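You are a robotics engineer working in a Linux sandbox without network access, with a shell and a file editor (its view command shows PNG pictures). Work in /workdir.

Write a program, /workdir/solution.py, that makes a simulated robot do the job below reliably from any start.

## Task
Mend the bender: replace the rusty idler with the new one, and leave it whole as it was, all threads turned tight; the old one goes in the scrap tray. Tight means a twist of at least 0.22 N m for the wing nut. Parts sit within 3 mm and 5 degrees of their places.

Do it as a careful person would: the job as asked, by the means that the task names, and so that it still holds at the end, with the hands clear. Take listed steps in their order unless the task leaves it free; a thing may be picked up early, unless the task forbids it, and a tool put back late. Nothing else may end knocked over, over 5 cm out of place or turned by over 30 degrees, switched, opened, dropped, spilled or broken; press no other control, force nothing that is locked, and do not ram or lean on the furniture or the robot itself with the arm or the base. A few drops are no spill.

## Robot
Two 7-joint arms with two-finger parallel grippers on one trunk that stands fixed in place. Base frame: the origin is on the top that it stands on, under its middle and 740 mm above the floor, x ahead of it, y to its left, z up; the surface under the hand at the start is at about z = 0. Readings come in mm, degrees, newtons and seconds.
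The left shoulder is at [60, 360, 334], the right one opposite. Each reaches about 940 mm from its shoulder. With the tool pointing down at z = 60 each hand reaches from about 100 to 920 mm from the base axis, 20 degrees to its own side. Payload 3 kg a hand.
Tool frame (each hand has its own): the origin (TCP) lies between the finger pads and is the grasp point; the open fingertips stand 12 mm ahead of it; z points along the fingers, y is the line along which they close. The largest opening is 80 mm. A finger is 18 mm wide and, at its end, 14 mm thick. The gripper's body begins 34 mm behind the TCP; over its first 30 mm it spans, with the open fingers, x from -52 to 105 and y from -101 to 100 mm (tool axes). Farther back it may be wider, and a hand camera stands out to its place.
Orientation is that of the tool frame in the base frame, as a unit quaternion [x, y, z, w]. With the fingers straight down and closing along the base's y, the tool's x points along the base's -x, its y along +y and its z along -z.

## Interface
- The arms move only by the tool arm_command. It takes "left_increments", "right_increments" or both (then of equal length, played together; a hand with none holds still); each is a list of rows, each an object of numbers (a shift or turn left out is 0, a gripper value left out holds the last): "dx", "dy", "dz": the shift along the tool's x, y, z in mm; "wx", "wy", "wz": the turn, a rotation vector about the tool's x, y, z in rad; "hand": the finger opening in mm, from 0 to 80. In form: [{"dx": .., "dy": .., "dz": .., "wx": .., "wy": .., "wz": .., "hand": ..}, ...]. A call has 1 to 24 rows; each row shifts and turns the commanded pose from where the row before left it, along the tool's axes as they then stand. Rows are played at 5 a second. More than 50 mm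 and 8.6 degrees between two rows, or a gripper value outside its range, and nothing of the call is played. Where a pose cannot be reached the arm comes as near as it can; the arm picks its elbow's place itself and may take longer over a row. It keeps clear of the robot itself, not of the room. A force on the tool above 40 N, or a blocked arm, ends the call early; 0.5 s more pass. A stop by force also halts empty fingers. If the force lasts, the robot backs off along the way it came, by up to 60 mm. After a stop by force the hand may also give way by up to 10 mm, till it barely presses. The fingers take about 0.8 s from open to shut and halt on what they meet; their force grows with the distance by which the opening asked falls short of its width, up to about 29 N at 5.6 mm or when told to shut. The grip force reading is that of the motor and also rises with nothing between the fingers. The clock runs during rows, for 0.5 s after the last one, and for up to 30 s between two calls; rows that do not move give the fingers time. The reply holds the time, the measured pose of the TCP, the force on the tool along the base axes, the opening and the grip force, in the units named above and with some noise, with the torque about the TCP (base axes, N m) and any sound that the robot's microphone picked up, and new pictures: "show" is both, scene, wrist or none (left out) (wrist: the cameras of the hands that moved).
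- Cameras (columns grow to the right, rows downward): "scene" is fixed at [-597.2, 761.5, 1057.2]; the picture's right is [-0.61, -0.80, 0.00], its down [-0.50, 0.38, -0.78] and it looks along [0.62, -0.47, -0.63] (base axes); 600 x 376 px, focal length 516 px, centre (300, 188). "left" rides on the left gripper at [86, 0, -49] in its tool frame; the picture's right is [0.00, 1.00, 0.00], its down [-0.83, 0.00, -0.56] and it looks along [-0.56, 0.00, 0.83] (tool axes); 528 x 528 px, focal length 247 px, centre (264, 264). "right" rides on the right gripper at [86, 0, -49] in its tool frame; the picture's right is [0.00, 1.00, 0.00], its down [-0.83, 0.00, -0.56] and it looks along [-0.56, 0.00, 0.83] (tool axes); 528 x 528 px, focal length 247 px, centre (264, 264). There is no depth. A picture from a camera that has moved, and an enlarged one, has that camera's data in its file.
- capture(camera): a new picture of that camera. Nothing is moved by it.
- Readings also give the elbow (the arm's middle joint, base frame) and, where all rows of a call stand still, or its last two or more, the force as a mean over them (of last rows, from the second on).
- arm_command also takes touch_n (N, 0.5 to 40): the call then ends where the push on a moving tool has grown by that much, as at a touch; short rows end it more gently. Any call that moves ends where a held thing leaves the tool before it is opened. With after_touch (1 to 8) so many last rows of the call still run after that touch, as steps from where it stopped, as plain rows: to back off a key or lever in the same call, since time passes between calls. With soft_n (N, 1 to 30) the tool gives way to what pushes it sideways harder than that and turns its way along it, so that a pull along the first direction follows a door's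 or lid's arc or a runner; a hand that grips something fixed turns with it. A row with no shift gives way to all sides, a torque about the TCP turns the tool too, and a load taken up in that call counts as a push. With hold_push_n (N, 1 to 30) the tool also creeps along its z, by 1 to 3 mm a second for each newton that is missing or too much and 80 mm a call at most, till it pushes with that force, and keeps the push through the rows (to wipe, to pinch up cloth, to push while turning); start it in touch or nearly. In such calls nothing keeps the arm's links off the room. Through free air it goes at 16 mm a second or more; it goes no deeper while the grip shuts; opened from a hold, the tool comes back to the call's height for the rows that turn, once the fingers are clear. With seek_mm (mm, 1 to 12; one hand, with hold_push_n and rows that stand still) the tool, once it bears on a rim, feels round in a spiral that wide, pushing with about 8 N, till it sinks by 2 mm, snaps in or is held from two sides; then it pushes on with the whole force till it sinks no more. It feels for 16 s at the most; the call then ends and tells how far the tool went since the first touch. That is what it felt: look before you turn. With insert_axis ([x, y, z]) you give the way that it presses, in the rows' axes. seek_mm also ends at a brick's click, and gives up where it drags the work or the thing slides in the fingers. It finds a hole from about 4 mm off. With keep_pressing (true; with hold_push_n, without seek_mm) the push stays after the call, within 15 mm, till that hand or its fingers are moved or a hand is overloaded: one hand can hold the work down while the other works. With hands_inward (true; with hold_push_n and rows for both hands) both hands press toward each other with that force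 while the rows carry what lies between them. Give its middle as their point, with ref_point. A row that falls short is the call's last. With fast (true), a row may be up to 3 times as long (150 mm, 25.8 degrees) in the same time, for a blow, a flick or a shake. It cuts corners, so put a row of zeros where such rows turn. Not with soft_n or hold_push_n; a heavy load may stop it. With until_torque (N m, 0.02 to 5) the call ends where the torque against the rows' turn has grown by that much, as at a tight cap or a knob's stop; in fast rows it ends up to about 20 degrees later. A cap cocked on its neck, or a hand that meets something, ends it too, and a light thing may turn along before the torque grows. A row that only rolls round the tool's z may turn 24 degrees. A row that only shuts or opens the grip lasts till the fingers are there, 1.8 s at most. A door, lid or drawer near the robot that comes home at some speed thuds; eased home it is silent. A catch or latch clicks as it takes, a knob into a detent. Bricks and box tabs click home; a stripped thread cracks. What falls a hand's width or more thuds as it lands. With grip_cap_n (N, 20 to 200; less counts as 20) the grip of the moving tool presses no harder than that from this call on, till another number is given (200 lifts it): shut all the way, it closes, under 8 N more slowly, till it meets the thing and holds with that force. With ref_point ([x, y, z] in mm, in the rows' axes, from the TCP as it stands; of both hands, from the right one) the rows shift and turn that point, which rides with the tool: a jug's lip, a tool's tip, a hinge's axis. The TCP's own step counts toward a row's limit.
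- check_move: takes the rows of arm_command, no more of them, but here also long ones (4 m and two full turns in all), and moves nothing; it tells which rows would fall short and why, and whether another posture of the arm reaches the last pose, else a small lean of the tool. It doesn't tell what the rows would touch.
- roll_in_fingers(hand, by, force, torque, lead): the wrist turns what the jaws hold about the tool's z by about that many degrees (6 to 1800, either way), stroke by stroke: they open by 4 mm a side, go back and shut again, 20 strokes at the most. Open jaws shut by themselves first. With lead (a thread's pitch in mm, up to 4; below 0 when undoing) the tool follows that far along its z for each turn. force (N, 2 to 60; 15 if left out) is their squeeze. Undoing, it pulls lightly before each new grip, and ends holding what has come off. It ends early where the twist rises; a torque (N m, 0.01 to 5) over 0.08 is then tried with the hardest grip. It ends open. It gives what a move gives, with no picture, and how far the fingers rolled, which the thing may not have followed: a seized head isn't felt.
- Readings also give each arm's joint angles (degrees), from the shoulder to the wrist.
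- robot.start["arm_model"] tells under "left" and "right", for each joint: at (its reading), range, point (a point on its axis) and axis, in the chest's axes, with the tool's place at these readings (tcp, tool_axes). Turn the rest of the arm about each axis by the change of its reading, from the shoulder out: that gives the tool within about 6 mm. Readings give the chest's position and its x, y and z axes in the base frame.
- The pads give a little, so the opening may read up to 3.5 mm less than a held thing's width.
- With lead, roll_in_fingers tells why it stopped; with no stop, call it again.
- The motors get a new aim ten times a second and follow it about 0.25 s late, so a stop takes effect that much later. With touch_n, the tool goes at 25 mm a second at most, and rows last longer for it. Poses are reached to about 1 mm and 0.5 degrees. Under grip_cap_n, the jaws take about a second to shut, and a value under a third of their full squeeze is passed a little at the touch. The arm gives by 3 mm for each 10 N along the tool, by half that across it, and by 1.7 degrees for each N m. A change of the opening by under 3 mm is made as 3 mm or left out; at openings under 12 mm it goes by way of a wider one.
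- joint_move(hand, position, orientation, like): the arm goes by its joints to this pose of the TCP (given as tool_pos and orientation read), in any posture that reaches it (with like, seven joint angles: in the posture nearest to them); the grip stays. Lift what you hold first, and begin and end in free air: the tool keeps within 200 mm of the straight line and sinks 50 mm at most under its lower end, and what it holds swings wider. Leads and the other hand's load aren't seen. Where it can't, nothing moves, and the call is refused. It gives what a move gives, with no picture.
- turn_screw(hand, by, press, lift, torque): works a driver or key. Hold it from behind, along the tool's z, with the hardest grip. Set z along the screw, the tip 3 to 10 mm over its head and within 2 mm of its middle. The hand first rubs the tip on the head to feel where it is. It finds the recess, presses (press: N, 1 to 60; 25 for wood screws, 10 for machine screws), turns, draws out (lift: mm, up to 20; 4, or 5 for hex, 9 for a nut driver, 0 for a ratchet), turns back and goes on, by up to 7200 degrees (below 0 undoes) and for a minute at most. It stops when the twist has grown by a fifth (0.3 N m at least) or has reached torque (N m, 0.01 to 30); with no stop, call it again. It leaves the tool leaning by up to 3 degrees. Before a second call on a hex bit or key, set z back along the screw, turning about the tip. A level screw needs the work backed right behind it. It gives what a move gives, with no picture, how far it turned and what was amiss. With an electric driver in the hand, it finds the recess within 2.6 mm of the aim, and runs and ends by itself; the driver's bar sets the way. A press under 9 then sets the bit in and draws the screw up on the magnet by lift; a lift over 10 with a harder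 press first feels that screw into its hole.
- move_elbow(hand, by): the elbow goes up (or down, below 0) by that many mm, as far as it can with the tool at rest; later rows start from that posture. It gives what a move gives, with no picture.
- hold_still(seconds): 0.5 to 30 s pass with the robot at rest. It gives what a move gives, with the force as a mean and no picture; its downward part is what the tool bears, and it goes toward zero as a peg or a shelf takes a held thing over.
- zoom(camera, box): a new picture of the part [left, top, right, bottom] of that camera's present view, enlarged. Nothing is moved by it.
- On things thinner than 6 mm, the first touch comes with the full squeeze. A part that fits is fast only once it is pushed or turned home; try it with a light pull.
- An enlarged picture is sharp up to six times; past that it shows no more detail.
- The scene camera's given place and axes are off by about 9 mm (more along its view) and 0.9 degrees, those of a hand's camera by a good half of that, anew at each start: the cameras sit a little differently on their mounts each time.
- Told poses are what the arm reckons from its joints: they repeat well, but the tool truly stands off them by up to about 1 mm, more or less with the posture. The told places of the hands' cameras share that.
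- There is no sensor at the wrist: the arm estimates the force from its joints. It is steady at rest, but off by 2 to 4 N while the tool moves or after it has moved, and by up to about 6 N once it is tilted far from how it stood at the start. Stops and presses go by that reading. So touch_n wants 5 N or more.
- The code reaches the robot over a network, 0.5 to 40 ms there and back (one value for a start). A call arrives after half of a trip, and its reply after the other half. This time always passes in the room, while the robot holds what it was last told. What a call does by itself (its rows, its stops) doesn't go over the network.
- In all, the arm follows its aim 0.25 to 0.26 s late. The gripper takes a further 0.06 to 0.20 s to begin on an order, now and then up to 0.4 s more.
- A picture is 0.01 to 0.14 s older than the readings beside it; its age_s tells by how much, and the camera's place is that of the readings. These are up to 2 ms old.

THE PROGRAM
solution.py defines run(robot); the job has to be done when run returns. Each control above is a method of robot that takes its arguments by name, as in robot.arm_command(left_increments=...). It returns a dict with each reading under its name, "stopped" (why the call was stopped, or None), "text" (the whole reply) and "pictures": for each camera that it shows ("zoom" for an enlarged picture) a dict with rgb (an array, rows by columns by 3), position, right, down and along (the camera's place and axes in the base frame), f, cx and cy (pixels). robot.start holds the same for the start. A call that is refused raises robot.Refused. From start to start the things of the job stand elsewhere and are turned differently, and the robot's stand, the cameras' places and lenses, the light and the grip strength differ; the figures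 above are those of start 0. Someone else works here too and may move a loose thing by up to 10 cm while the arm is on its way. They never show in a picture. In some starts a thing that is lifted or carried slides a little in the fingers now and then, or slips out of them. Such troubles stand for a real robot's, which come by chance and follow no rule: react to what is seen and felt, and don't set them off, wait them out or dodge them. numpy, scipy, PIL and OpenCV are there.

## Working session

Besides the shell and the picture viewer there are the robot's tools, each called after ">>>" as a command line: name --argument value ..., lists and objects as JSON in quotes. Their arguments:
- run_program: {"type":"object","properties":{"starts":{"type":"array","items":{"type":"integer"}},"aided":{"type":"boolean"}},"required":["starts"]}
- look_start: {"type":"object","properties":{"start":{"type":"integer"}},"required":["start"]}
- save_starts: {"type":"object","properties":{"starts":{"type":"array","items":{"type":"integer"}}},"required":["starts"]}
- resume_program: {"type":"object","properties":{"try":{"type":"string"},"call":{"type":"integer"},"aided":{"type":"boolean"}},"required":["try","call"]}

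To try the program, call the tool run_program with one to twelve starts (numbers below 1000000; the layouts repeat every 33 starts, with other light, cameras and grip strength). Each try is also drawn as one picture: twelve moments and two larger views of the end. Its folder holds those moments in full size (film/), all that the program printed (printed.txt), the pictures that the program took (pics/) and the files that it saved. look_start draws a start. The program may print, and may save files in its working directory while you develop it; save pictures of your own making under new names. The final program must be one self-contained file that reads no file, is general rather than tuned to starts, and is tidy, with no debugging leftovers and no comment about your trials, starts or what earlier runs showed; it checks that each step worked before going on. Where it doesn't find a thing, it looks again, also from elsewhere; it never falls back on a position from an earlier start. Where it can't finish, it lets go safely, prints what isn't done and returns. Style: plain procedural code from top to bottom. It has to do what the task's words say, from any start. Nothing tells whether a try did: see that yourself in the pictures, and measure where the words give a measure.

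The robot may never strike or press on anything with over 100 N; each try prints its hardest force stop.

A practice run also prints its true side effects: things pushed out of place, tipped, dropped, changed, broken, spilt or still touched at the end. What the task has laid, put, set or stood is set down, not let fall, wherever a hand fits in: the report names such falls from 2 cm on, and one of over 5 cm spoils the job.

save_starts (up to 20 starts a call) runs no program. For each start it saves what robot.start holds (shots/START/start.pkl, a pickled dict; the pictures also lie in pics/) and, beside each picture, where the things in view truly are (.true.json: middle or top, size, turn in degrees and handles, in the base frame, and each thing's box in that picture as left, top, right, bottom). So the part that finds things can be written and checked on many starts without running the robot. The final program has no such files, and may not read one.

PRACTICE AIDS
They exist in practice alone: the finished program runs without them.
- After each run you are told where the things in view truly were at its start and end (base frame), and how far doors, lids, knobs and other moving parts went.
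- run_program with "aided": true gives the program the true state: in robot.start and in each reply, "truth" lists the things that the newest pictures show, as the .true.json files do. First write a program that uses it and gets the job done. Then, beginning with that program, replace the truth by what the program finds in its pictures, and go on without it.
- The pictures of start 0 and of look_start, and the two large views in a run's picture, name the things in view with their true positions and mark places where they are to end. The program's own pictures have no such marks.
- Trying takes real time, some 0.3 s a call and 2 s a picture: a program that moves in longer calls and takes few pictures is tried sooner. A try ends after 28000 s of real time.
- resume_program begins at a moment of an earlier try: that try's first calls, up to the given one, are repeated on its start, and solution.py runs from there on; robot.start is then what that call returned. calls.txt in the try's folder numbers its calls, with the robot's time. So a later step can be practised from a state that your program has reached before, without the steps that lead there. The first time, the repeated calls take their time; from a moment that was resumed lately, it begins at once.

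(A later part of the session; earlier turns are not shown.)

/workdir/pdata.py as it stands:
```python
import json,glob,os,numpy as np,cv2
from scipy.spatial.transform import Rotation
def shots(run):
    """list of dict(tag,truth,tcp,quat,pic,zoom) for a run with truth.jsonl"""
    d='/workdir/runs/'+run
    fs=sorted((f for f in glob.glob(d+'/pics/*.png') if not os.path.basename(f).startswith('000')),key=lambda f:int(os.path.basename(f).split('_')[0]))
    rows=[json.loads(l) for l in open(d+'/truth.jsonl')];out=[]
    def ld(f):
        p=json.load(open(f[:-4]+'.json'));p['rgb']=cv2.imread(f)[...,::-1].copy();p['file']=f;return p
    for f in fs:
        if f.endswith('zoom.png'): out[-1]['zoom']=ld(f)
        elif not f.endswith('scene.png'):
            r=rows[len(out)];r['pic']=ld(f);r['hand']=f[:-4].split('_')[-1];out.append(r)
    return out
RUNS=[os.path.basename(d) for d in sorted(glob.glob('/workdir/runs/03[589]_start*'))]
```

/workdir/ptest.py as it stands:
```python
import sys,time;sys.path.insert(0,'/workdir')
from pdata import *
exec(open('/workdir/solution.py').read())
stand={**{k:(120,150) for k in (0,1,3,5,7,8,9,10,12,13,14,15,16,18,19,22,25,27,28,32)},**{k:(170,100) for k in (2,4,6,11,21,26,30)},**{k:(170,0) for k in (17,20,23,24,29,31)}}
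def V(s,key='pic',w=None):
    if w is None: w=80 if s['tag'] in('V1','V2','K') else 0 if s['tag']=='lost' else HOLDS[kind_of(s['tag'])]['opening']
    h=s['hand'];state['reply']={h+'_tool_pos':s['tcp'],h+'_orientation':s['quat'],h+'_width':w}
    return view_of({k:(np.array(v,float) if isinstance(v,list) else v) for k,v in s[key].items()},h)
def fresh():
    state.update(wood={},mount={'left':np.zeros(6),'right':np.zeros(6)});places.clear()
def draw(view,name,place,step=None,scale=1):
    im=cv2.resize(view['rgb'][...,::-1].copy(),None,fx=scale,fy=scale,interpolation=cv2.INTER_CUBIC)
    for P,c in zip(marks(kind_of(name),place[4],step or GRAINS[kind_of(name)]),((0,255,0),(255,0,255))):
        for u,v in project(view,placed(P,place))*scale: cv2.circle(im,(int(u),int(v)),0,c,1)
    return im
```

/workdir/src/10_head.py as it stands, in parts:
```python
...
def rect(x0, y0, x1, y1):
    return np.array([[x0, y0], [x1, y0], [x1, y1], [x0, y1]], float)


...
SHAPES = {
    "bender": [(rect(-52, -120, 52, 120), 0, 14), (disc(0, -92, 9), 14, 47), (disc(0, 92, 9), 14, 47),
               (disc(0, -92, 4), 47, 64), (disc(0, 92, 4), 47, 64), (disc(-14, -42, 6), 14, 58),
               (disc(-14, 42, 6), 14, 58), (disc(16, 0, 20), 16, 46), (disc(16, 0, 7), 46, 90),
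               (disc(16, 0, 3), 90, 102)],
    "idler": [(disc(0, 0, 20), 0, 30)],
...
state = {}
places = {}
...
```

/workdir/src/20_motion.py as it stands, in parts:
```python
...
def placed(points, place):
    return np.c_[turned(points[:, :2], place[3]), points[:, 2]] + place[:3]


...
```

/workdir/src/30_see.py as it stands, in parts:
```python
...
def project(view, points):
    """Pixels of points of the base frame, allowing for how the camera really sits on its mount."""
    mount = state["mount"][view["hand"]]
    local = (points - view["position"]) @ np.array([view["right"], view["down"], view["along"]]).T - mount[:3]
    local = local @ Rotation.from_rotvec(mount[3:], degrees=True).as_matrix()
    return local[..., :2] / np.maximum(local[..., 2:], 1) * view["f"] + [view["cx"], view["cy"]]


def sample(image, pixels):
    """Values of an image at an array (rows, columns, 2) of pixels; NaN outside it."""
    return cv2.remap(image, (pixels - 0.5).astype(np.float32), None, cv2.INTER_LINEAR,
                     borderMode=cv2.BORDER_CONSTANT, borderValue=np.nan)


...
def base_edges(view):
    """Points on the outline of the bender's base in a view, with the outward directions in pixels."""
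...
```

```bash
cd /workdir && cat > /tmp/a.py <<'E'
exec(open('/workdir/ptest.py').read())
fresh();S=shots('038_start29');vs=[V(s) for s in S[:5]];places['bender']=np.array([170,0,0,0,0.])
ims=[]
for v in vs[2:]:
    im=cv2.resize(np.clip(255*(v['rgb'][...,::-1]/255.)**0.65,0,255).astype(np.uint8),None,fx=2,fy=2,interpolation=cv2.INTER_CUBIC)
    pts,n=base_edges(v)
    for u,w in project(v,placed(pts,places['bender']))*2: cv2.circle(im,(int(u),int(w)),0,(255,0,255),1)
    im[cv2.resize(np.isnan(v['maps']['teal']).astype(np.uint8),None,fx=2,fy=2)>0,2]=255
    ims.append(im[100:900,200:850])
cv2.imwrite('/tmp/m.png',np.hstack(ims))
E
python3 /tmp/a.py
```

```text
(no output)
```

View /tmp/m.png

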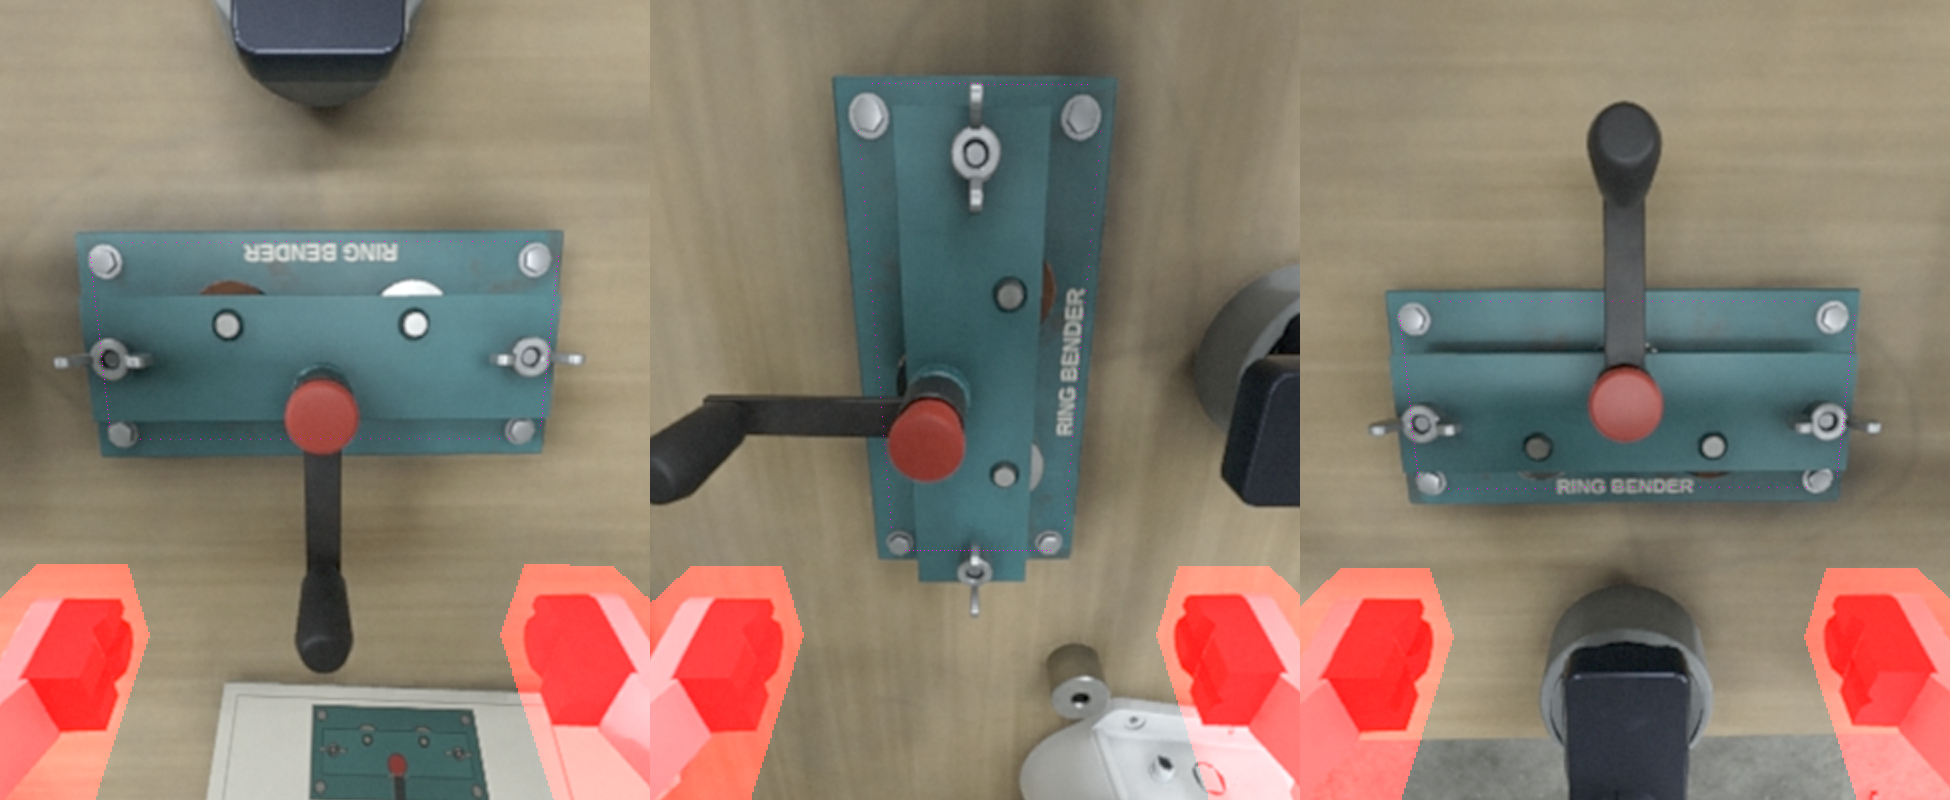

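```bash
cd /workdir && cat > /tmp/a.py <<'E'
exec(open('/workdir/ptest.py').read())
np.set_printoptions(precision=2)
data=[]
for run in RUNS:
    fresh();S=shots(run);C=stand[int(run.split('start')[1])%33];data.append([run,C,[V(s) for s in S[:5]],np.zeros(6)])
dims=np.array([-62,62,125,14.,0])
def edges(view,reach):
    offsets = np.arange(-reach - 2, reach + 2.1, 0.25)
    points, normals = base_edges(view)
    lines = project(view, placed(points, places["bender"]))[:, None] + offsets[:, None] * normals[:, None]
    red = sample(cv2.GaussianBlur(view["rgb"][..., 0].astype(np.float32), (0, 0), 0.6), lines)
    teal = sample(view["maps"]["teal"], lines)
    rise = np.nan_to_num((red[:, 10:-6] - red[:, 6:-10]) * (teal[:, :-16] > 0.3) * (teal[:, 16:] < 0.3))
    clear = rise.max(axis=1) > 8
    return view,points[clear],normals[clear],lines[np.arange(len(lines)), rise.argmax(axis=1) + 8][clear]
for reach in (10,6,3,3):
    SHAPES['bender'][0]=(rect(dims[0],-dims[2],dims[1],dims[2]),0,dims[3]);d0=dims.copy();E=[]
    for run,C,vs,m in data:
        places['bender']=np.r_[C,0,0,0.];state['mount']['right']=m;E.append([edges(v,reach) for v in vs])
    def f(x):
        out=[]
        for i,(run,C,vs,m) in enumerate(data):
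            state['mount']['right']=x[5+6*i:11+6*i];out.append(state['mount']['right']/[4,4,4,.4,.4,.4]*0.5)
            for v,P,n,px in E[i]:
                Q=np.c_[x[0]+(P[:,0]-d0[0])/(d0[1]-d0[0])*(x[1]-x[0]),P[:,1]*x[2]/d0[2],P[:,2]*x[3]/d0[3]]
                out.append(((project(v,Q+[*C,0])-px)*n).sum(1)+x[4])
        return np.concatenate(out)
    r=least_squares(f,np.r_[dims,np.concatenate([d[3] for d in data])],loss='cauchy',f_scale=reach/8,max_nfev=12)
    dims=r.x[:5]
    for i,d in enumerate(data): d[3]=r.x[5+6*i:11+6*i]
    print(dims,np.median(abs(r.fun)),len(r.fun))
M=np.array([d[3] for d in data]);print(M.mean(0),M.std(0))
for d in data: print(d[0],d[3])
E
time python3 /tmp/a.py | sed 's/  */ /g; s/\b0\././g'
```

```text
[-59.21 59.39 124.43 11.21 .53] .4966061307383344 12670
[-59.2 59.54 124.57 13.21 .36] .355190558044154 12090
[-59.34 59.77 124.78 11.93 .32] .3283696948283005 11953
[-59.41 59.8 124.83 11.93 .29] .3235305619459429 11948
[ .41 1.34 -1.47 -.07 .1 -.04] [2.47 2.91 5.33 .39 .4 .3 ]
035_start0 [-2.31 2.41 8.36 .15 .13 .17]
035_start1 [-3.94 -.01 -8.83 -.47 -.03 .02]
035_start15 [ 5.46 -.93 2.8 .04 .16 .38]
035_start16 [ 2.72 .04 -6.22 -.16 -.32 -.1 ]
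035_start17 [-2.03 -1.14 -2.22 -.36 -.04 -.15]
035_start2 [ .51 2.44 1.71 -.71 .67 .06]
035_start23 [-2.24 2.45 -5.87 -.2 .11 -.02]
035_start30 [ 1.48 7.02 -3.35 .18 .18 -.42]
038_start11 [ .86 3.2 -6.42 .78 -.22 -.41]
038_start12 [ 3.07 4.27 2.53 -.25 -.3 -.59]
038_start13 [ 2.45 2.16 -2.34 .17 .22 .08]
038_start14 [ 2.42 4.98 -8.43 -.69 -.51 -.05]
038_start16 [ 3.34 .56 -5.23 -.03 -.36 -.18]
038_start2 [-.04 1.89 1.62 -.8 .71 .05]
038_start22 [-.96 -3.64 4.84 -.1 .8 .71]
038_start25 [ 1.44 -2.69 .72 -.11 -.68 -.11]
038_start29 [-1.18 1.08 1.41 .66 .64 .34]
038_start3 [ 1.49 -.71 1.88 .12 .14 .17]
038_start30 [ 1.22 6.66 -3.51 .12 .18 -.38]
038_start8 [ -4.58 2.02 -11.82 .21 .45 -.37]
039_start28 [-.51 -3.83 7.58 -.02 .1 -.03]
real	0m49.028s
user	0m56.469s
sys	0m1.940s
```

```bash
cd /workdir && ls && wc -l src/*.py *.py
```

```text
dev.py
last.sh
lay.py
layouts.py
lib0.py
mk.sh
mont.py
off.py
offl.py
pdata.py
pics
ptest.py
res.sh
runs
shots
solution.py
src
start0
sumlog.sh
t.py
t_aid.py
t_fetch.py
t_x.py
    82 src/10_head.py
   296 src/20_motion.py
   183 src/30_see.py
   430 src/40_handle.py
   120 src/50_run.py
    45 src/aided.py
    35 src/dev.py
    10 dev.py
    32 lay.py
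    18 layouts.py
   111 lib0.py
    12 mont.py
     8 off.py
     6 offl.py
    15 pdata.py
    15 ptest.py
  1220 solution.py
    29 t.py
    27 t_aid.py
    33 t_fetch.py
    20 t_x.py
  2747 total
```

```bash
cd /workdir && cat src/10_head.py src/20_motion.py
```

```text
"""Replace the rusty idler of the ring bender with the new one.

A pose of a hand is [x, y, z, yaw, tilt] of its pinch point, which lies a little ahead of the TCP.
At yaw 0 the hand's camera is on the -x side; a positive tilt raises the camera.
A place of a thing is [x, y, z, yaw] of the foot of its upright axis. Units: mm, degrees, N.
"""
import re
from functools import cache
from itertools import islice, product

import cv2
import numpy as np
from scipy.ndimage import distance_transform_edt
from scipy.optimize import least_squares
from scipy.spatial import ConvexHull
from scipy.spatial.transform import Rotation

PINCH = 7.0
SHOULDERS = {"left": np.array([60.0, 360.0]), "right": np.array([60.0, -360.0])}
THREAD_PITCH = 1.25
CRANK_LEAN = 7.0
REST_JOINTS = [55, 8, 0, 110, 0, 62, -45]
HUBS = {"right": [(250, 120), (340, -60)], "left": [(400, 380)]}
TALL = 900
MAP_ORIGIN, MAP_CELL, MAP_SIZE = np.array([-250.0, -700.0]), 2.0, (500, 780)


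def disc(x, y, radius):
    angles = np.linspace(0, 2 * np.pi, 32, endpoint=False)
    return np.c_[x + radius * np.cos(angles), y + radius * np.sin(angles)]


def rect(x0, y0, x1, y1):
    return np.array([[x0, y0], [x1, y0], [x1, y1], [x0, y1]], float)


# Shapes as upright prisms (outline, bottom, top) round each thing's own axis.
SHAPES = {
    "bender": [(rect(-52, -120, 52, 120), 0, 14), (disc(0, -92, 9), 14, 47), (disc(0, 92, 9), 14, 47),
               (disc(0, -92, 4), 47, 64), (disc(0, 92, 4), 47, 64), (disc(-14, -42, 6), 14, 58),
               (disc(-14, 42, 6), 14, 58), (disc(16, 0, 20), 16, 46), (disc(16, 0, 7), 46, 90),
               (disc(16, 0, 3), 90, 102)],
    "idler": [(disc(0, 0, 20), 0, 30)],
    "plate": [(rect(-42.5, -108, 14.5, 108), 0, 6), (disc(0, 0, 14), 6, 20)],
    "nut": [(disc(0, 0, 8.5), 0, 11), (rect(-11, -2, 11, 2), 6, 11), (rect(9, -2, 19.5, 2), 10, 22),
            (rect(-19.5, -2, -9, 2), 10, 22)],
    "crank": [(disc(0, 0, 13), 0, 24), (rect(0, -8, 87, 8), 14, 19), (disc(78, 0, 10), 19, 68)],
    "cap": [(disc(0, 0, 11), 0, 13), (disc(0, 0, 13), 13, 19)],
    "tray": [(rect(-60, -80, 60, 80), 0, 4), (rect(-60, -80, 60, -76), 0, 30), (rect(-60, 76, 60, 80), 0, 30),
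             (rect(-60, -80, -56, 80), 0, 30), (rect(56, -80, 60, 80), 0, 30)],
    "hoop": [(disc(0, 0, 61), 0, 20)],
    "leaflet": [(rect(-97 + 0.36 * z, -210 - 0.2 * z, 97, 210 + 0.2 * z), z, z + 15) for z in range(0, 265, 15)],
}
ROUND = ("idler", "cap", "hoop")
BORES = {"idler": 6, "nut": 4, "hoop": 57}
COLOURS = {"bender": "teal", "plate": "teal", "idler": "steel", "rusty idler": "rust", "nut": "steel", "crank": "black",
           "cap": "red", "tray": "maroon", "hoop": "black", "leaflet": "print"}
# The spacing of the points at which a thing's outline is compared with a picture.
GRAINS = {"bender": 3, "plate": 1.5, "idler": 1.4, "nut": 0.8, "crank": 1.4, "cap": 1, "tray": 3, "hoop": 2, "leaflet": 5}
# How each part is held: height of the pinch over its foot, opening before the grip, width in the grip,
# straight lift that frees it, and the hand's yaws against the part's own (None for a round part).
HOLDS = {
    "cap": dict(height=7, opening=54, width=24.4, lift=25, turns=(None,)),
    "crank": dict(height=10, opening=54, width=25.9, lift=45, turns=(0,)),
    "nut": dict(height=12, opening=52, width=15.8, lift=20, turns=(-15, 0, 15)),
    "plate": dict(height=17, opening=50, width=26.7, lift=65, turns=(90, 270)),
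    "idler": dict(height=15, opening=60, width=39.8, lift=55, turns=(None,)),
}
# The hand and wrist as boxes in the tool's axes: x from, x to, half width in y, z from, z to.
HAND_BOXES = [(-20, 20, 102, -70, -34), (-28, 28, 102, -112, -70), (-52, -27, 16, -85, -47),
              (70, 106, 13, -86, -52), (28, 70, 13, -100, -70), (-38, 38, 95, -142, -107),
              (-46, 46, 20, -165, -104), (-52, 52, 22, -290, -165), (-22, 22, 52, -290, -165),
              (-40, 40, 40, -290, -165)]

state = {}
places = {}


class Setback(Exception):
    """A step did not work out; the message tells which."""


# ---------------------------------------------------------------- moving a hand

def wrap(angle, period=360):
    return (angle + period / 2) % period - period / 2


def turned(points, yaw):
    """Points in the plane, turned about the origin."""
    c, s = np.cos(np.radians(yaw)), np.sin(np.radians(yaw))
    return np.asarray(points, float) @ np.array([[c, s], [-s, c]])


def tool_axes(pose):
    return Rotation.from_euler("ZY", [pose[3], 180 + pose[4]], degrees=True).as_matrix()


def shifted(pose, x=0, y=0, z=0, yaw=0, tilt=0):
    return pose + np.array([x, y, z, yaw, tilt])


def reading(hand, name):
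    return np.array(state["reply"][f"{hand}_{name}"], float)


def tool_frame(hand):
    return reading(hand, "tool_pos"), Rotation.from_quat(reading(hand, "orientation")).as_matrix()


def here(hand):
    """The measured pose; its yaw counts on through whole turns, as the wrist does."""
    tcp, axes = tool_frame(hand)
    yaw = np.degrees(np.arctan2(-axes[0, 1], axes[1, 1]))
    state["yaw"][hand] += wrap(yaw - state["yaw"][hand])
    return np.r_[tcp + PINCH * axes[:, 2], state["yaw"][hand], np.degrees(np.arctan2(axes[2, 0], -axes[2, 2]))]


def subdivide(start, way, mm, degrees):
    poses = []
    for goal in way:
        change = goal - start
        count = max(1, np.linalg.norm(change[:3]) / mm, np.linalg.norm(change[3:]) / degrees)
        poses += list(np.linspace(start, goal, int(np.ceil(count)) + 1)[1:])
        start = goal
    return poses


def rows_through(frame, poses):
    """Increments that lead from a tool frame through the poses."""
    tcp, axes = frame
    rows = []
    for pose in poses:
        next_axes = tool_axes(pose)
        next_tcp = pose[:3] - PINCH * next_axes[:, 2]
        step = np.r_[axes.T @ (next_tcp - tcp), Rotation.from_matrix(axes.T @ next_axes).as_rotvec()]
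        rows.append(dict(zip(("dx", "dy", "dz", "wx", "wy", "wz"), step.tolist())))
        tcp, axes = next_tcp, next_axes
    return rows


def play(hand, rows, **options):
    """Play the rows, less than half a turn a call; returns why they were stopped, or None."""
    count = int(2.95 / max(0.134, *(abs(row.get("wz", 0)) for row in rows)))
    for first in range(0, len(rows), count):
        state["reply"] = state["robot"].arm_command(**{f"{hand}_increments": rows[first:first + count]}, **options)
        here(hand)
        if state["reply"]["stopped"]:
            return state["reply"]["stopped"]
    return None


def move(hand, *way, mm=40, degrees=7.8, **options):
    return play(hand, rows_through(tool_frame(hand), subdivide(here(hand), way, mm, degrees)), **options)


def shut(hand):
    play(hand, [{"hand": 0}])
    return float(reading(hand, "width"))


def spread(hand, opening):
    """Open the fingers; the small step after it lets an arm that was strained settle."""
    play(hand, [{"hand": opening}, {"dz": -0.2}])


def first_short(hand, poses):
    """Index of the first of these poses that the arm would not reach, or None."""
    text = state["robot"].check_move(**{f"{hand}_increments": rows_through(tool_frame(hand), poses)})["text"]
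    if "every row" not in text: log('      chk', poses[-1], text[:150])
    return None if "every row" in text else int(re.search(r"row (\d+)", text).group(1)) - 1


def reaches(hand, way):
    poses = subdivide(here(hand), way, 400, 50)
    return len(poses) <= 24 and first_short(hand, poses) is None


def follow(hand, way):
    """Go along a way through free air and make sure of having arrived."""
    stopped = move(hand, *way)
    for _ in range(2):
        error = here(hand) - way[-1]
        if stopped or np.abs(error).max() > 20 or (np.abs(error[:3]).max() < 1.5 and np.abs(error[3:]).max() < 1):
            break
        stopped = move(hand, way[-1])
    check_held()
    if stopped or np.abs(here(hand) - way[-1]).max() > 4:
        raise Setback(f"the {hand} hand did not get through: {stopped or 'out of reach'}")


# ---------------------------------------------------------------- keeping clear of things

def kind_of(name):
    return name.split()[-1]


def attitude(kind, place):
    """A thing's own axes at a place; a crank that stands loose leans towards its handle."""
    lean = CRANK_LEAN if kind == "crank" and place[4] == 0 and place[2] < 60 else 0
    return Rotation.from_euler("ZXY", [place[3], place[4], lean], degrees=True).as_matrix()


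def corners_of(prism):
    outline, *ends = prism
    return np.vstack([np.c_[outline, np.full(len(outline), z)] for z in ends])


def placed(points, place):
    return np.c_[turned(points[:, :2], place[3]), points[:, 2]] + place[:3]


def map_points(heights):
    """The points of all cells of the map, at these heights."""
    flat = MAP_ORIGIN + MAP_CELL * np.moveaxis(np.indices(MAP_SIZE), 0, 2)
    return np.dstack([flat, np.broadcast_to(heights, MAP_SIZE)])


def outlines_of(name, place):
    return [(turned(outline, place[3]) + place[:2], place[2] + bottom, place[2] + top)
            for outline, bottom, top in SHAPES[kind_of(name)]]


def height_map(without=(), margin=4):
    """How high the bench and all that stands on it reach, each thing widened by a margin."""
    prisms = [prism for name, place in places.items() if name not in without for prism in outlines_of(name, place)]
    prisms += [(disc(0, 0, 50), 0, 70), (rect(-250, -24, 26, 24), 0, TALL)]
    prisms.append((rect(state["bench end"], -700, 750, 860), 0, TALL))
    for x, y in SHOULDERS.values():
        prisms += [(rect(x - 155, y - 96, x + 10, y + 96), 0, 20), (disc(x, y, 103 - margin / 2), 0, 138),
                   (disc(x, y, 62 - margin), 0, TALL)]
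    heights = np.zeros(MAP_SIZE, np.float32)
    for outline, _, top in sorted(prisms, key=lambda prism: prism[2]):
        cells = np.round((outline - MAP_ORIGIN)[:, ::-1] / MAP_CELL * 16).astype(np.int32)
        cv2.fillConvexPoly(heights, cells, float(top), shift=4)
    size = 2 * int(margin / MAP_CELL) + 1
    return cv2.dilate(heights, cv2.getStructuringElement(cv2.MORPH_ELLIPSE, (size, size)))


def height_at(heights, points):
    cells = np.round((points[..., :2] - MAP_ORIGIN) / MAP_CELL).astype(int)
    return heights[cells[..., 0].clip(0, MAP_SIZE[0] - 1), cells[..., 1].clip(0, MAP_SIZE[1] - 1)]


def hand_points(opening):
    """Points on the hand's surface, from the pinch point, in the tool's axes."""
    boxes = [(x0, x1, -half, half, z0, z1) for x0, x1, half, z0, z1 in HAND_BOXES]
    for thickness, z0, z1 in ((14, -10, 12), (30, -34, -20)):
        inner, outer = opening / 2, opening / 2 + thickness
        boxes += [(-9, 9, inner, outer, z0, z1), (-9, 9, -outer, -inner, z0, z1)]
    points = []
    for box in boxes:
        spacing = 9 if box[5] > -100 else 25
        spans = [np.linspace(a, b, int(np.ceil((b - a) / spacing)) + 1) for a, b in zip(box[::2], box[1::2])]
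        grid = np.stack(np.meshgrid(*spans), -1).reshape(-1, 3)
        points.append(grid[(grid[:, 2] == box[5]) | (grid[:, 0] == box[0]) | (grid[:, 0] == box[1])])
    return np.vstack(points) - [0, 0, PINCH]


def load_points(name, place, pose):
    """Points on the underside of a part at a place, as a hand at this pose holds it."""
    points = []
    for outline, bottom, _ in outlines_of(name, place):
        rim = np.vstack([np.linspace(a, b, int(np.linalg.norm(b - a) / 6) + 2)
                         for a, b in zip(outline, np.roll(outline, 1, axis=0))])
        points.append(np.c_[rim, np.full(len(rim), bottom)])
    return (np.vstack(points) - pose[:3]) @ tool_axes(pose)


def clearance(heights, points, poses):
    """The least gap between the points of a hand at these poses and what lies beneath them."""
    gaps = []
    for pose in poses:
        spots = pose[:3] + points @ tool_axes(pose).T
        gaps.append((spots[:, 2] - height_at(heights, spots)).min())
    return min(gaps)


def backed_off(pose, lift):
    """The two poses by which a hand leaves a spot: straight up, then back along the tool."""
    raised = shifted(pose, z=lift)
    return [raised, shifted(raised, *(-max(95 - lift, 0) * tool_axes(pose)[:, 2]))]


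def crossings(hand, goal):
    """Ways between two poses in free air that clear everything, the low and direct ones first.

    The others lead over a hub, where the hand turns upright.
    """
    start, (heights, points) = here(hand), load_and_hand()
    for end in (start, goal):
        points = points[height_at(heights, end[:3] + points @ tool_axes(end).T) < TALL]
    for hub in (None, (start[:2] + goal[:2]) / 2, *HUBS[hand]):
        found = 0
        for level in (0, 140, 190, 260, 330, 400):
            first, last = (shifted(pose, z=max(level - pose[2], 0)) for pose in (start, goal))
            middle = [] if hub is None else [np.r_[hub, max(level, 190), pose[3], 0] for pose in (start, goal)]
            way = [first, *middle, last, goal]
            if clearance(heights, points, subdivide(first, way[1:-1], 15, 8)) > 12:
                yield way
                found += 1
                if found == 2:
                    break


def load_and_hand(margin=10):
    """The height map and the points that count while a hand crosses the bench."""
    grip = state["held"]
    if grip:
        return height_map(without=[grip["name"]], margin=margin), np.vstack([hand_points(80), grip["load"]])
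    return height_map(margin=margin), hand_points(80)


def travel(hand, goal, then=()):
    """Go to a pose in free air, from which the poses of `then` have to be in reach."""
    for way in crossings(hand, goal):
        if reaches(hand, [*way, *then]):
            follow(hand, way)
            return True
    return False


def frame_at(hand, joints):
    """Place and axes of the tool at these joint angles."""
    model = state["robot"].start["arm_model"][hand]
    axes, offset = np.eye(3), np.zeros(3)
    for angle, angle_at, point, axis in zip(joints, model["at"], np.array(model["point"]), np.array(model["axis"])):
        turn = Rotation.from_rotvec(axis / np.linalg.norm(axis) * np.radians(angle - angle_at)).as_matrix()
        offset, axes = offset + axes @ (point - turn @ point), axes @ turn
    return axes @ model["tcp"] + offset + state["robot"].start["chest position"], axes @ np.array(model["tool_axes"]).T


def upright(hand, joints):
    """These joint angles with the wrist set so that the hand points straight down, and the hand's pose there."""
    wrist = least_squares(lambda angles: frame_at(hand, [*joints[:4], *angles, joints[6]])[1][:2, 2], joints[4:6]).x
    joints = [float(angle) for angle in (*joints[:4], *wrist, joints[6])]
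    tcp, axes = frame_at(hand, joints)
    yaw = np.degrees(np.arctan2(-axes[0, 1], axes[1, 1]))
    return joints, np.r_[tcp - [0, 0, PINCH], easy_yaw(hand, tcp) + wrap(yaw - easy_yaw(hand, tcp)), 0]


def take_posture(hand, joints, pose):
    """Change the arm's posture by its joints, if the hand stays well clear of everything on the way."""
    heights, points = load_and_hand(margin=40)
    for between in np.linspace(reading(hand, "joint angles"), joints, 12):
        tcp, axes = frame_at(hand, between)
        spots = tcp + points @ axes.T
        if (spots[:, 2] - height_at(heights, spots)).min() < 20:
            log('posture unsafe', reading(hand, "joint angles"), joints, tcp)
            return
    try:
        state["reply"] = state["robot"].joint_move(
            hand=hand, position=(pose[:3] + [0, 0, PINCH]).tolist(), like=joints,
            orientation=Rotation.from_matrix(tool_axes(pose)).as_quat().tolist())
    except state["robot"].Refused:
        log('posture refused')
        return
    here(hand)
    rep(hand, 'posture')


def untwist(limit=90):
    """Over many moves the right arm winds itself up; unwind it where its upper arm stands nearly upright."""
    rest, pose = upright("right", REST_JOINTS)
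    if abs(reading("right", "joint angles")[2]) > limit and travel("right", pose):
        rep('right', 'untwist')
        turn, lean = reading("right", "joint angles")[:2]
        take_posture("right", *upright("right", [turn, np.copysign(rest[1], lean), rest[0] - turn, *rest[3:]]))
        take_posture("right", rest, pose)


def stand_aside(spot):
    """Park the left arm upright and outward, with the slim side of its shoulder to the spot."""
    towards = bearing("left", spot)
    joints, pose = upright("left", [-towards, 12 if towards < -44 else -12, towards - 46, 112, 0, 66, 0])
    if not travel("left", pose):
        raise Setback("the left arm cannot be put out of the way")
    take_posture("left", joints, pose)
```

```bash
cd /workdir && cat src/30_see.py
```

```text
# ---------------------------------------------------------------- seeing

def ramp(values, low, high):
    return np.clip((values - low) / (high - low), 0, 1)


def colour_maps(rgb, hand):
    """How much each pixel looks like each material, judged against the wood of the bench."""
    logs = np.log(cv2.GaussianBlur(rgb.astype(np.float32), (0, 0), 0.7) + 8)
    tones = np.dstack([logs[..., 0] - logs[..., 1], logs[..., 2] - logs[..., 1], logs.mean(axis=2)])
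    if hand not in state["wood"]:
        state["wood"][hand] = np.median(tones[(np.abs(tones[..., 0] - 0.2) < 0.2) & (tones[..., 1] < -0.15)], axis=0)
    redder, bluer, lighter = np.moveaxis(tones - state["wood"][hand], 2, 0)
    teal, pale, warm = ramp(-redder, 0.22, 0.45), ramp(bluer - redder, 0.1, 0.26), ramp(redder, 0.1, 0.28)
    grey = pale * (1 - teal)
    return dict(teal=teal, print=pale, red=ramp(redder, 0.3, 0.6), maroon=warm * ramp(bluer, 0.02, 0.08),
                rust=warm * ramp(-bluer, -0.08, -0.02), steel=grey * ramp(lighter, -1.1, -0.8),
                black=grey * ramp(-lighter, 0.3, 0.7), wood=(1 - pale) * (1 - warm) * ramp(lighter, -0.9, -0.6))


def project(view, points):
    """Pixels of points of the base frame, allowing for how the camera really sits on its mount."""
    mount = state["mount"][view["hand"]]
    local = (points - view["position"]) @ np.array([view["right"], view["down"], view["along"]]).T - mount[:3]
    local = local @ Rotation.from_rotvec(mount[3:], degrees=True).as_matrix()
    return local[..., :2] / np.maximum(local[..., 2:], 1) * view["f"] + [view["cx"], view["cy"]]


def sample(image, pixels):
    """Values of an image at an array (rows, columns, 2) of pixels; NaN outside it."""
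    return cv2.remap(image, (pixels - 0.5).astype(np.float32), None, cv2.INTER_LINEAR,
                     borderMode=cv2.BORDER_CONSTANT, borderValue=np.nan)


def view_of(picture, hand):
    """A picture with its colour maps, which are NaN where the hand itself is in the way."""
    view = dict(picture, hand=hand)
    tcp, axes = tool_frame(hand)
    half = reading(hand, "width") / 2
    finger = np.array([[x, half + y, z] for x in (-11, 11) for y, z in ((-2, 14), (15, 14), (28, -20), (28, -34), (-2, -34))])
    body = np.array([[x, y, z] for x in (-20, 22) for y in (-102, 102) for z in (-33, -70)])
    hidden = np.zeros(picture["rgb"].shape[:2], np.uint8)
    for corners in (finger, finger * [1, -1, 1], body):
        cv2.fillConvexPoly(hidden, cv2.convexHull(project(view, tcp + corners @ axes.T).astype(np.int32)), 1)
    view["maps"] = {colour: np.where(hidden, np.nan, values).astype(np.float32)
                    for colour, values in colour_maps(picture["rgb"], hand).items()}
    return view


def photograph(hand, spot=None, radius=0):
    """A view from a hand's camera; with a spot, enlarged to what lies within the radius of it."""
    if spot is None:
        return view_of(cap(hand)["pictures"][hand], hand)
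    camera = dict(cap(hand)["pictures"][hand], hand=hand)
    half = min(radius * camera["f"] / np.linalg.norm(spot - camera["position"]), camera["cx"])
    middle = np.clip(project(camera, spot), half, 2 * camera["cx"] - half)
    box = np.r_[middle - half, middle + half].astype(int).tolist()
    return view_of(state["robot"].zoom(camera=hand, box=box)["pictures"]["zoom"], hand)


@cache
def marks(kind, roll, step):
    """Points just inside and just outside the outline of a thing that rests at height zero.

    Steel shows its colour only on top, since its sides mirror the bench.
    """
    if kind == "leaflet":
        rims = [[(y, gap) for y in range(-200, 201, 16)] + [(y, z) for y in (gap - 210, 210 - gap) for z in range(0, 150, 12)]
                for gap in (step / 2, 1.5 * step, -step / 2, -1.5 * step)]
        points = np.array([[(0.36 * z - 97, y, z) if z >= 0 else (z - 97, y, 0) for y, z in rim] for rim in rims])
        return np.vstack(points[:2]), np.vstack(points[2:])
    axes = attitude(kind, [0, 0, 0, 0, roll])
    corners = np.vstack([corners_of(prism) for prism in SHAPES[kind]]) @ axes.T
    lows, highs = corners.min(axis=0), corners.max(axis=0)
    spans = [step * np.arange(low // step - 2, high // step + 4) for low, high in zip(lows[:2], highs[:2])]
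    grid = np.stack(np.meshgrid(*spans, np.arange(lows[2], highs[2] + 0.1), indexing="ij"), -1)
    local, solid = grid @ axes, np.zeros(grid.shape[:3], bool)
    for outline, bottom, top in SHAPES[kind]:
        sides = ConvexHull(outline).equations
        solid |= (local[..., :2] @ sides[:, :2].T + sides[:, 2] < 0).all(axis=-1) & (np.abs(2 * local[..., 2] - bottom - top) <= top - bottom + 0.1)
    solid &= np.linalg.norm(local[..., :2], axis=-1) >= BORES.get(kind, 0)
    covered = solid.any(axis=2)
    gap, nearest = distance_transform_edt(~covered, return_indices=True)
    levels = [np.where(solid, grid[..., 2], -999).max(axis=2), np.where(solid, grid[..., 2], 999).min(axis=2)]
    sheets = [np.dstack([grid[:, :, 0, :2], level[tuple(nearest)] - lows[2]])
              for level in levels[:1 if kind in BORES else 2]]
    bands = covered & (distance_transform_edt(covered) <= 2), ~covered & (gap <= 2)
    return tuple(np.vstack([sheet[band] for sheet in sheets]) for band in bands)


def match(views, name, guesses, step):
    """How well a thing shows at each of these places, from 0 to 1, in the two views that show it best."""
    kind = kind_of(name)
    colour = COLOURS.get(name, COLOURS[kind])
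    turns = Rotation.from_euler("Z", guesses[:, 3:4], degrees=True).as_matrix()
    scores = np.zeros((len(views), len(guesses)))
    for sign, points in zip((1, -1), marks(kind, guesses[0, 4], step)):
        points = points[np.random.default_rng(0).permutation(len(points))[:80 if len(guesses) > 500 else 500]]
        points = np.swapaxes(turns @ points.T, 1, 2) + guesses[:, None, :3]
        for score, view in zip(scores, views):
            values = sample(view["maps"][colour], project(view, points))
            score += sign * np.nansum(values, axis=1) / np.maximum(np.isfinite(values).sum(axis=1), 0.7 * values.shape[1] * (sign > 0) + 1)
    return np.sort(scores, axis=0)[-2:].mean(axis=0)


def refine(views, name, place, reach):
    """The best place for a thing within about `reach` of a first guess, and its score."""
    kind = kind_of(name)
    step, radius = GRAINS[kind], np.linalg.norm(marks(kind, place[4], GRAINS[kind])[0][:, :2], axis=1).max()
    turns = (0,) if kind in ROUND and place[4] % 180 == 0 else (-2, -1, 0, 1, 2)
    moves = np.array([[x, y, 0, turn * 57 / radius, 0] for x in range(-2, 3) for y in range(-2, 3) for turn in turns])
    while reach > 0.15 * step:
        guesses = place + moves * reach / 2
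        scores = match(views, name, guesses, 3 * step if reach > 3 * step else step)
        place, reach = guesses[scores.argmax()], reach * 0.6
    return place, scores.max()


def find(views, name, allowed, rolls=(0,), floors=None, yaws=None):
    """The best place for a thing on the allowed cells of the map, and its score.

    floors tells how high the thing would rest on each cell.
    """
    kind, step = kind_of(name), 3 * GRAINS[kind_of(name)]
    stride = max(int(step / MAP_CELL), 1)
    spots = map_points(0 if floors is None else floors)[::stride, ::stride]
    found = [(np.zeros(5), 0)]
    for roll in rolls:
        inner = marks(kind, roll, step)[0]
        radii = np.linalg.norm(inner[:, :2], axis=1)
        seen = [sample(view["maps"][COLOURS.get(name, COLOURS[kind])], project(view, spots + [0, 0, inner[radii.argmin(), 2]])) > 0.4 for view in views]
        near = sum(distance_transform_edt(~shown) * stride * MAP_CELL < radii.min() + 2 * step for shown in seen)
        turns = [0] if kind in ROUND and roll % 180 == 0 else np.arange(*(yaws or (0, 360)), 80 * step / radii.max())
        guesses = np.array([[*spot, turn, roll] for spot in spots[allowed[::stride, ::stride] & (near >= min(len(views), 2))] for turn in turns])
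        if len(guesses):
            scores = np.concatenate([match(views, name, batch, step) for batch in np.array_split(guesses, len(guesses) // 4000 + 1)])
            for _ in range(4):
                best = guesses[scores.argmax()]
                found.append(refine(views, name, best, 1.5 * step))
                scores[(np.linalg.norm(guesses[:, :2] - best[:2], axis=1) < 3 * step) & (np.abs(wrap(guesses[:, 3] - best[3])) < 45)] = -1
    return max(found, key=lambda pair: pair[1])


def base_edges(view):
    """Points on the outline of the bender's base in a view, with the outward directions in pixels."""
    corners = corners_of(SHAPES["bender"][0])
    place = places["bender"]
    hull = corners[ConvexHull(project(view, placed(corners, place))).vertices]
    points, normals = [], []
    for first, second in zip(hull, np.roll(hull, -1, axis=0)):
        if first[2] == second[2]:
            along = np.subtract(*project(view, placed(np.array([second, first]), place)))
            points += list(np.linspace(first, second, 44)[3:-3])
            normals += [np.array([along[1], -along[0]]) / np.linalg.norm(along)] * 38
    return np.array(points), np.array(normals)


def fit_bender(views):
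    """Fit the bender's place, and the seat of the right camera with it, to the edges of its base. Returns their scatter."""
    for reach in (14, 7, 4, 3):
        offsets = np.arange(-reach - 2, reach + 2.1, 0.25)
        seen = []
        for view in views:
            points, normals = base_edges(view)
            lines = project(view, placed(points, places["bender"]))[:, None] + offsets[:, None] * normals[:, None]
            red = sample(cv2.GaussianBlur(view["rgb"][..., 0].astype(np.float32), (0, 0), 0.6), lines)
            teal = sample(view["maps"]["teal"], lines)
            rise = np.nan_to_num((red[:, 10:-6] - red[:, 6:-10]) * (teal[:, :-16] > 0.3) * (teal[:, 16:] < 0.3))
            clear = rise.max(axis=1) > 8
            pixels = lines[np.arange(len(lines)), rise.argmax(axis=1) + 8]
            seen.append((view, points[clear], normals[clear], pixels[clear]))

        def misfit(values):
            places["bender"][[0, 1, 3]], state["mount"]["right"] = values[:3], values[3:9]
            gaps = [((project(view, placed(points, places["bender"])) - pixels) * normals).sum(axis=1) + values[9]
                    for view, points, normals, pixels in seen]
            return np.concatenate([*gaps, values[3:] / [5, 5, 5, 0.5, 0.5, 0.5, 0.3]])

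        first = np.r_[places["bender"][[0, 1, 3]], state["mount"]["right"], 0]
        result = least_squares(misfit, first, loss="cauchy", f_scale=reach / 8)
        gaps = misfit(result.x)
    state['bias']=result.x[9],len(gaps)
    return np.median(np.abs(gaps)) if len(gaps) > 150 else np.inf
```

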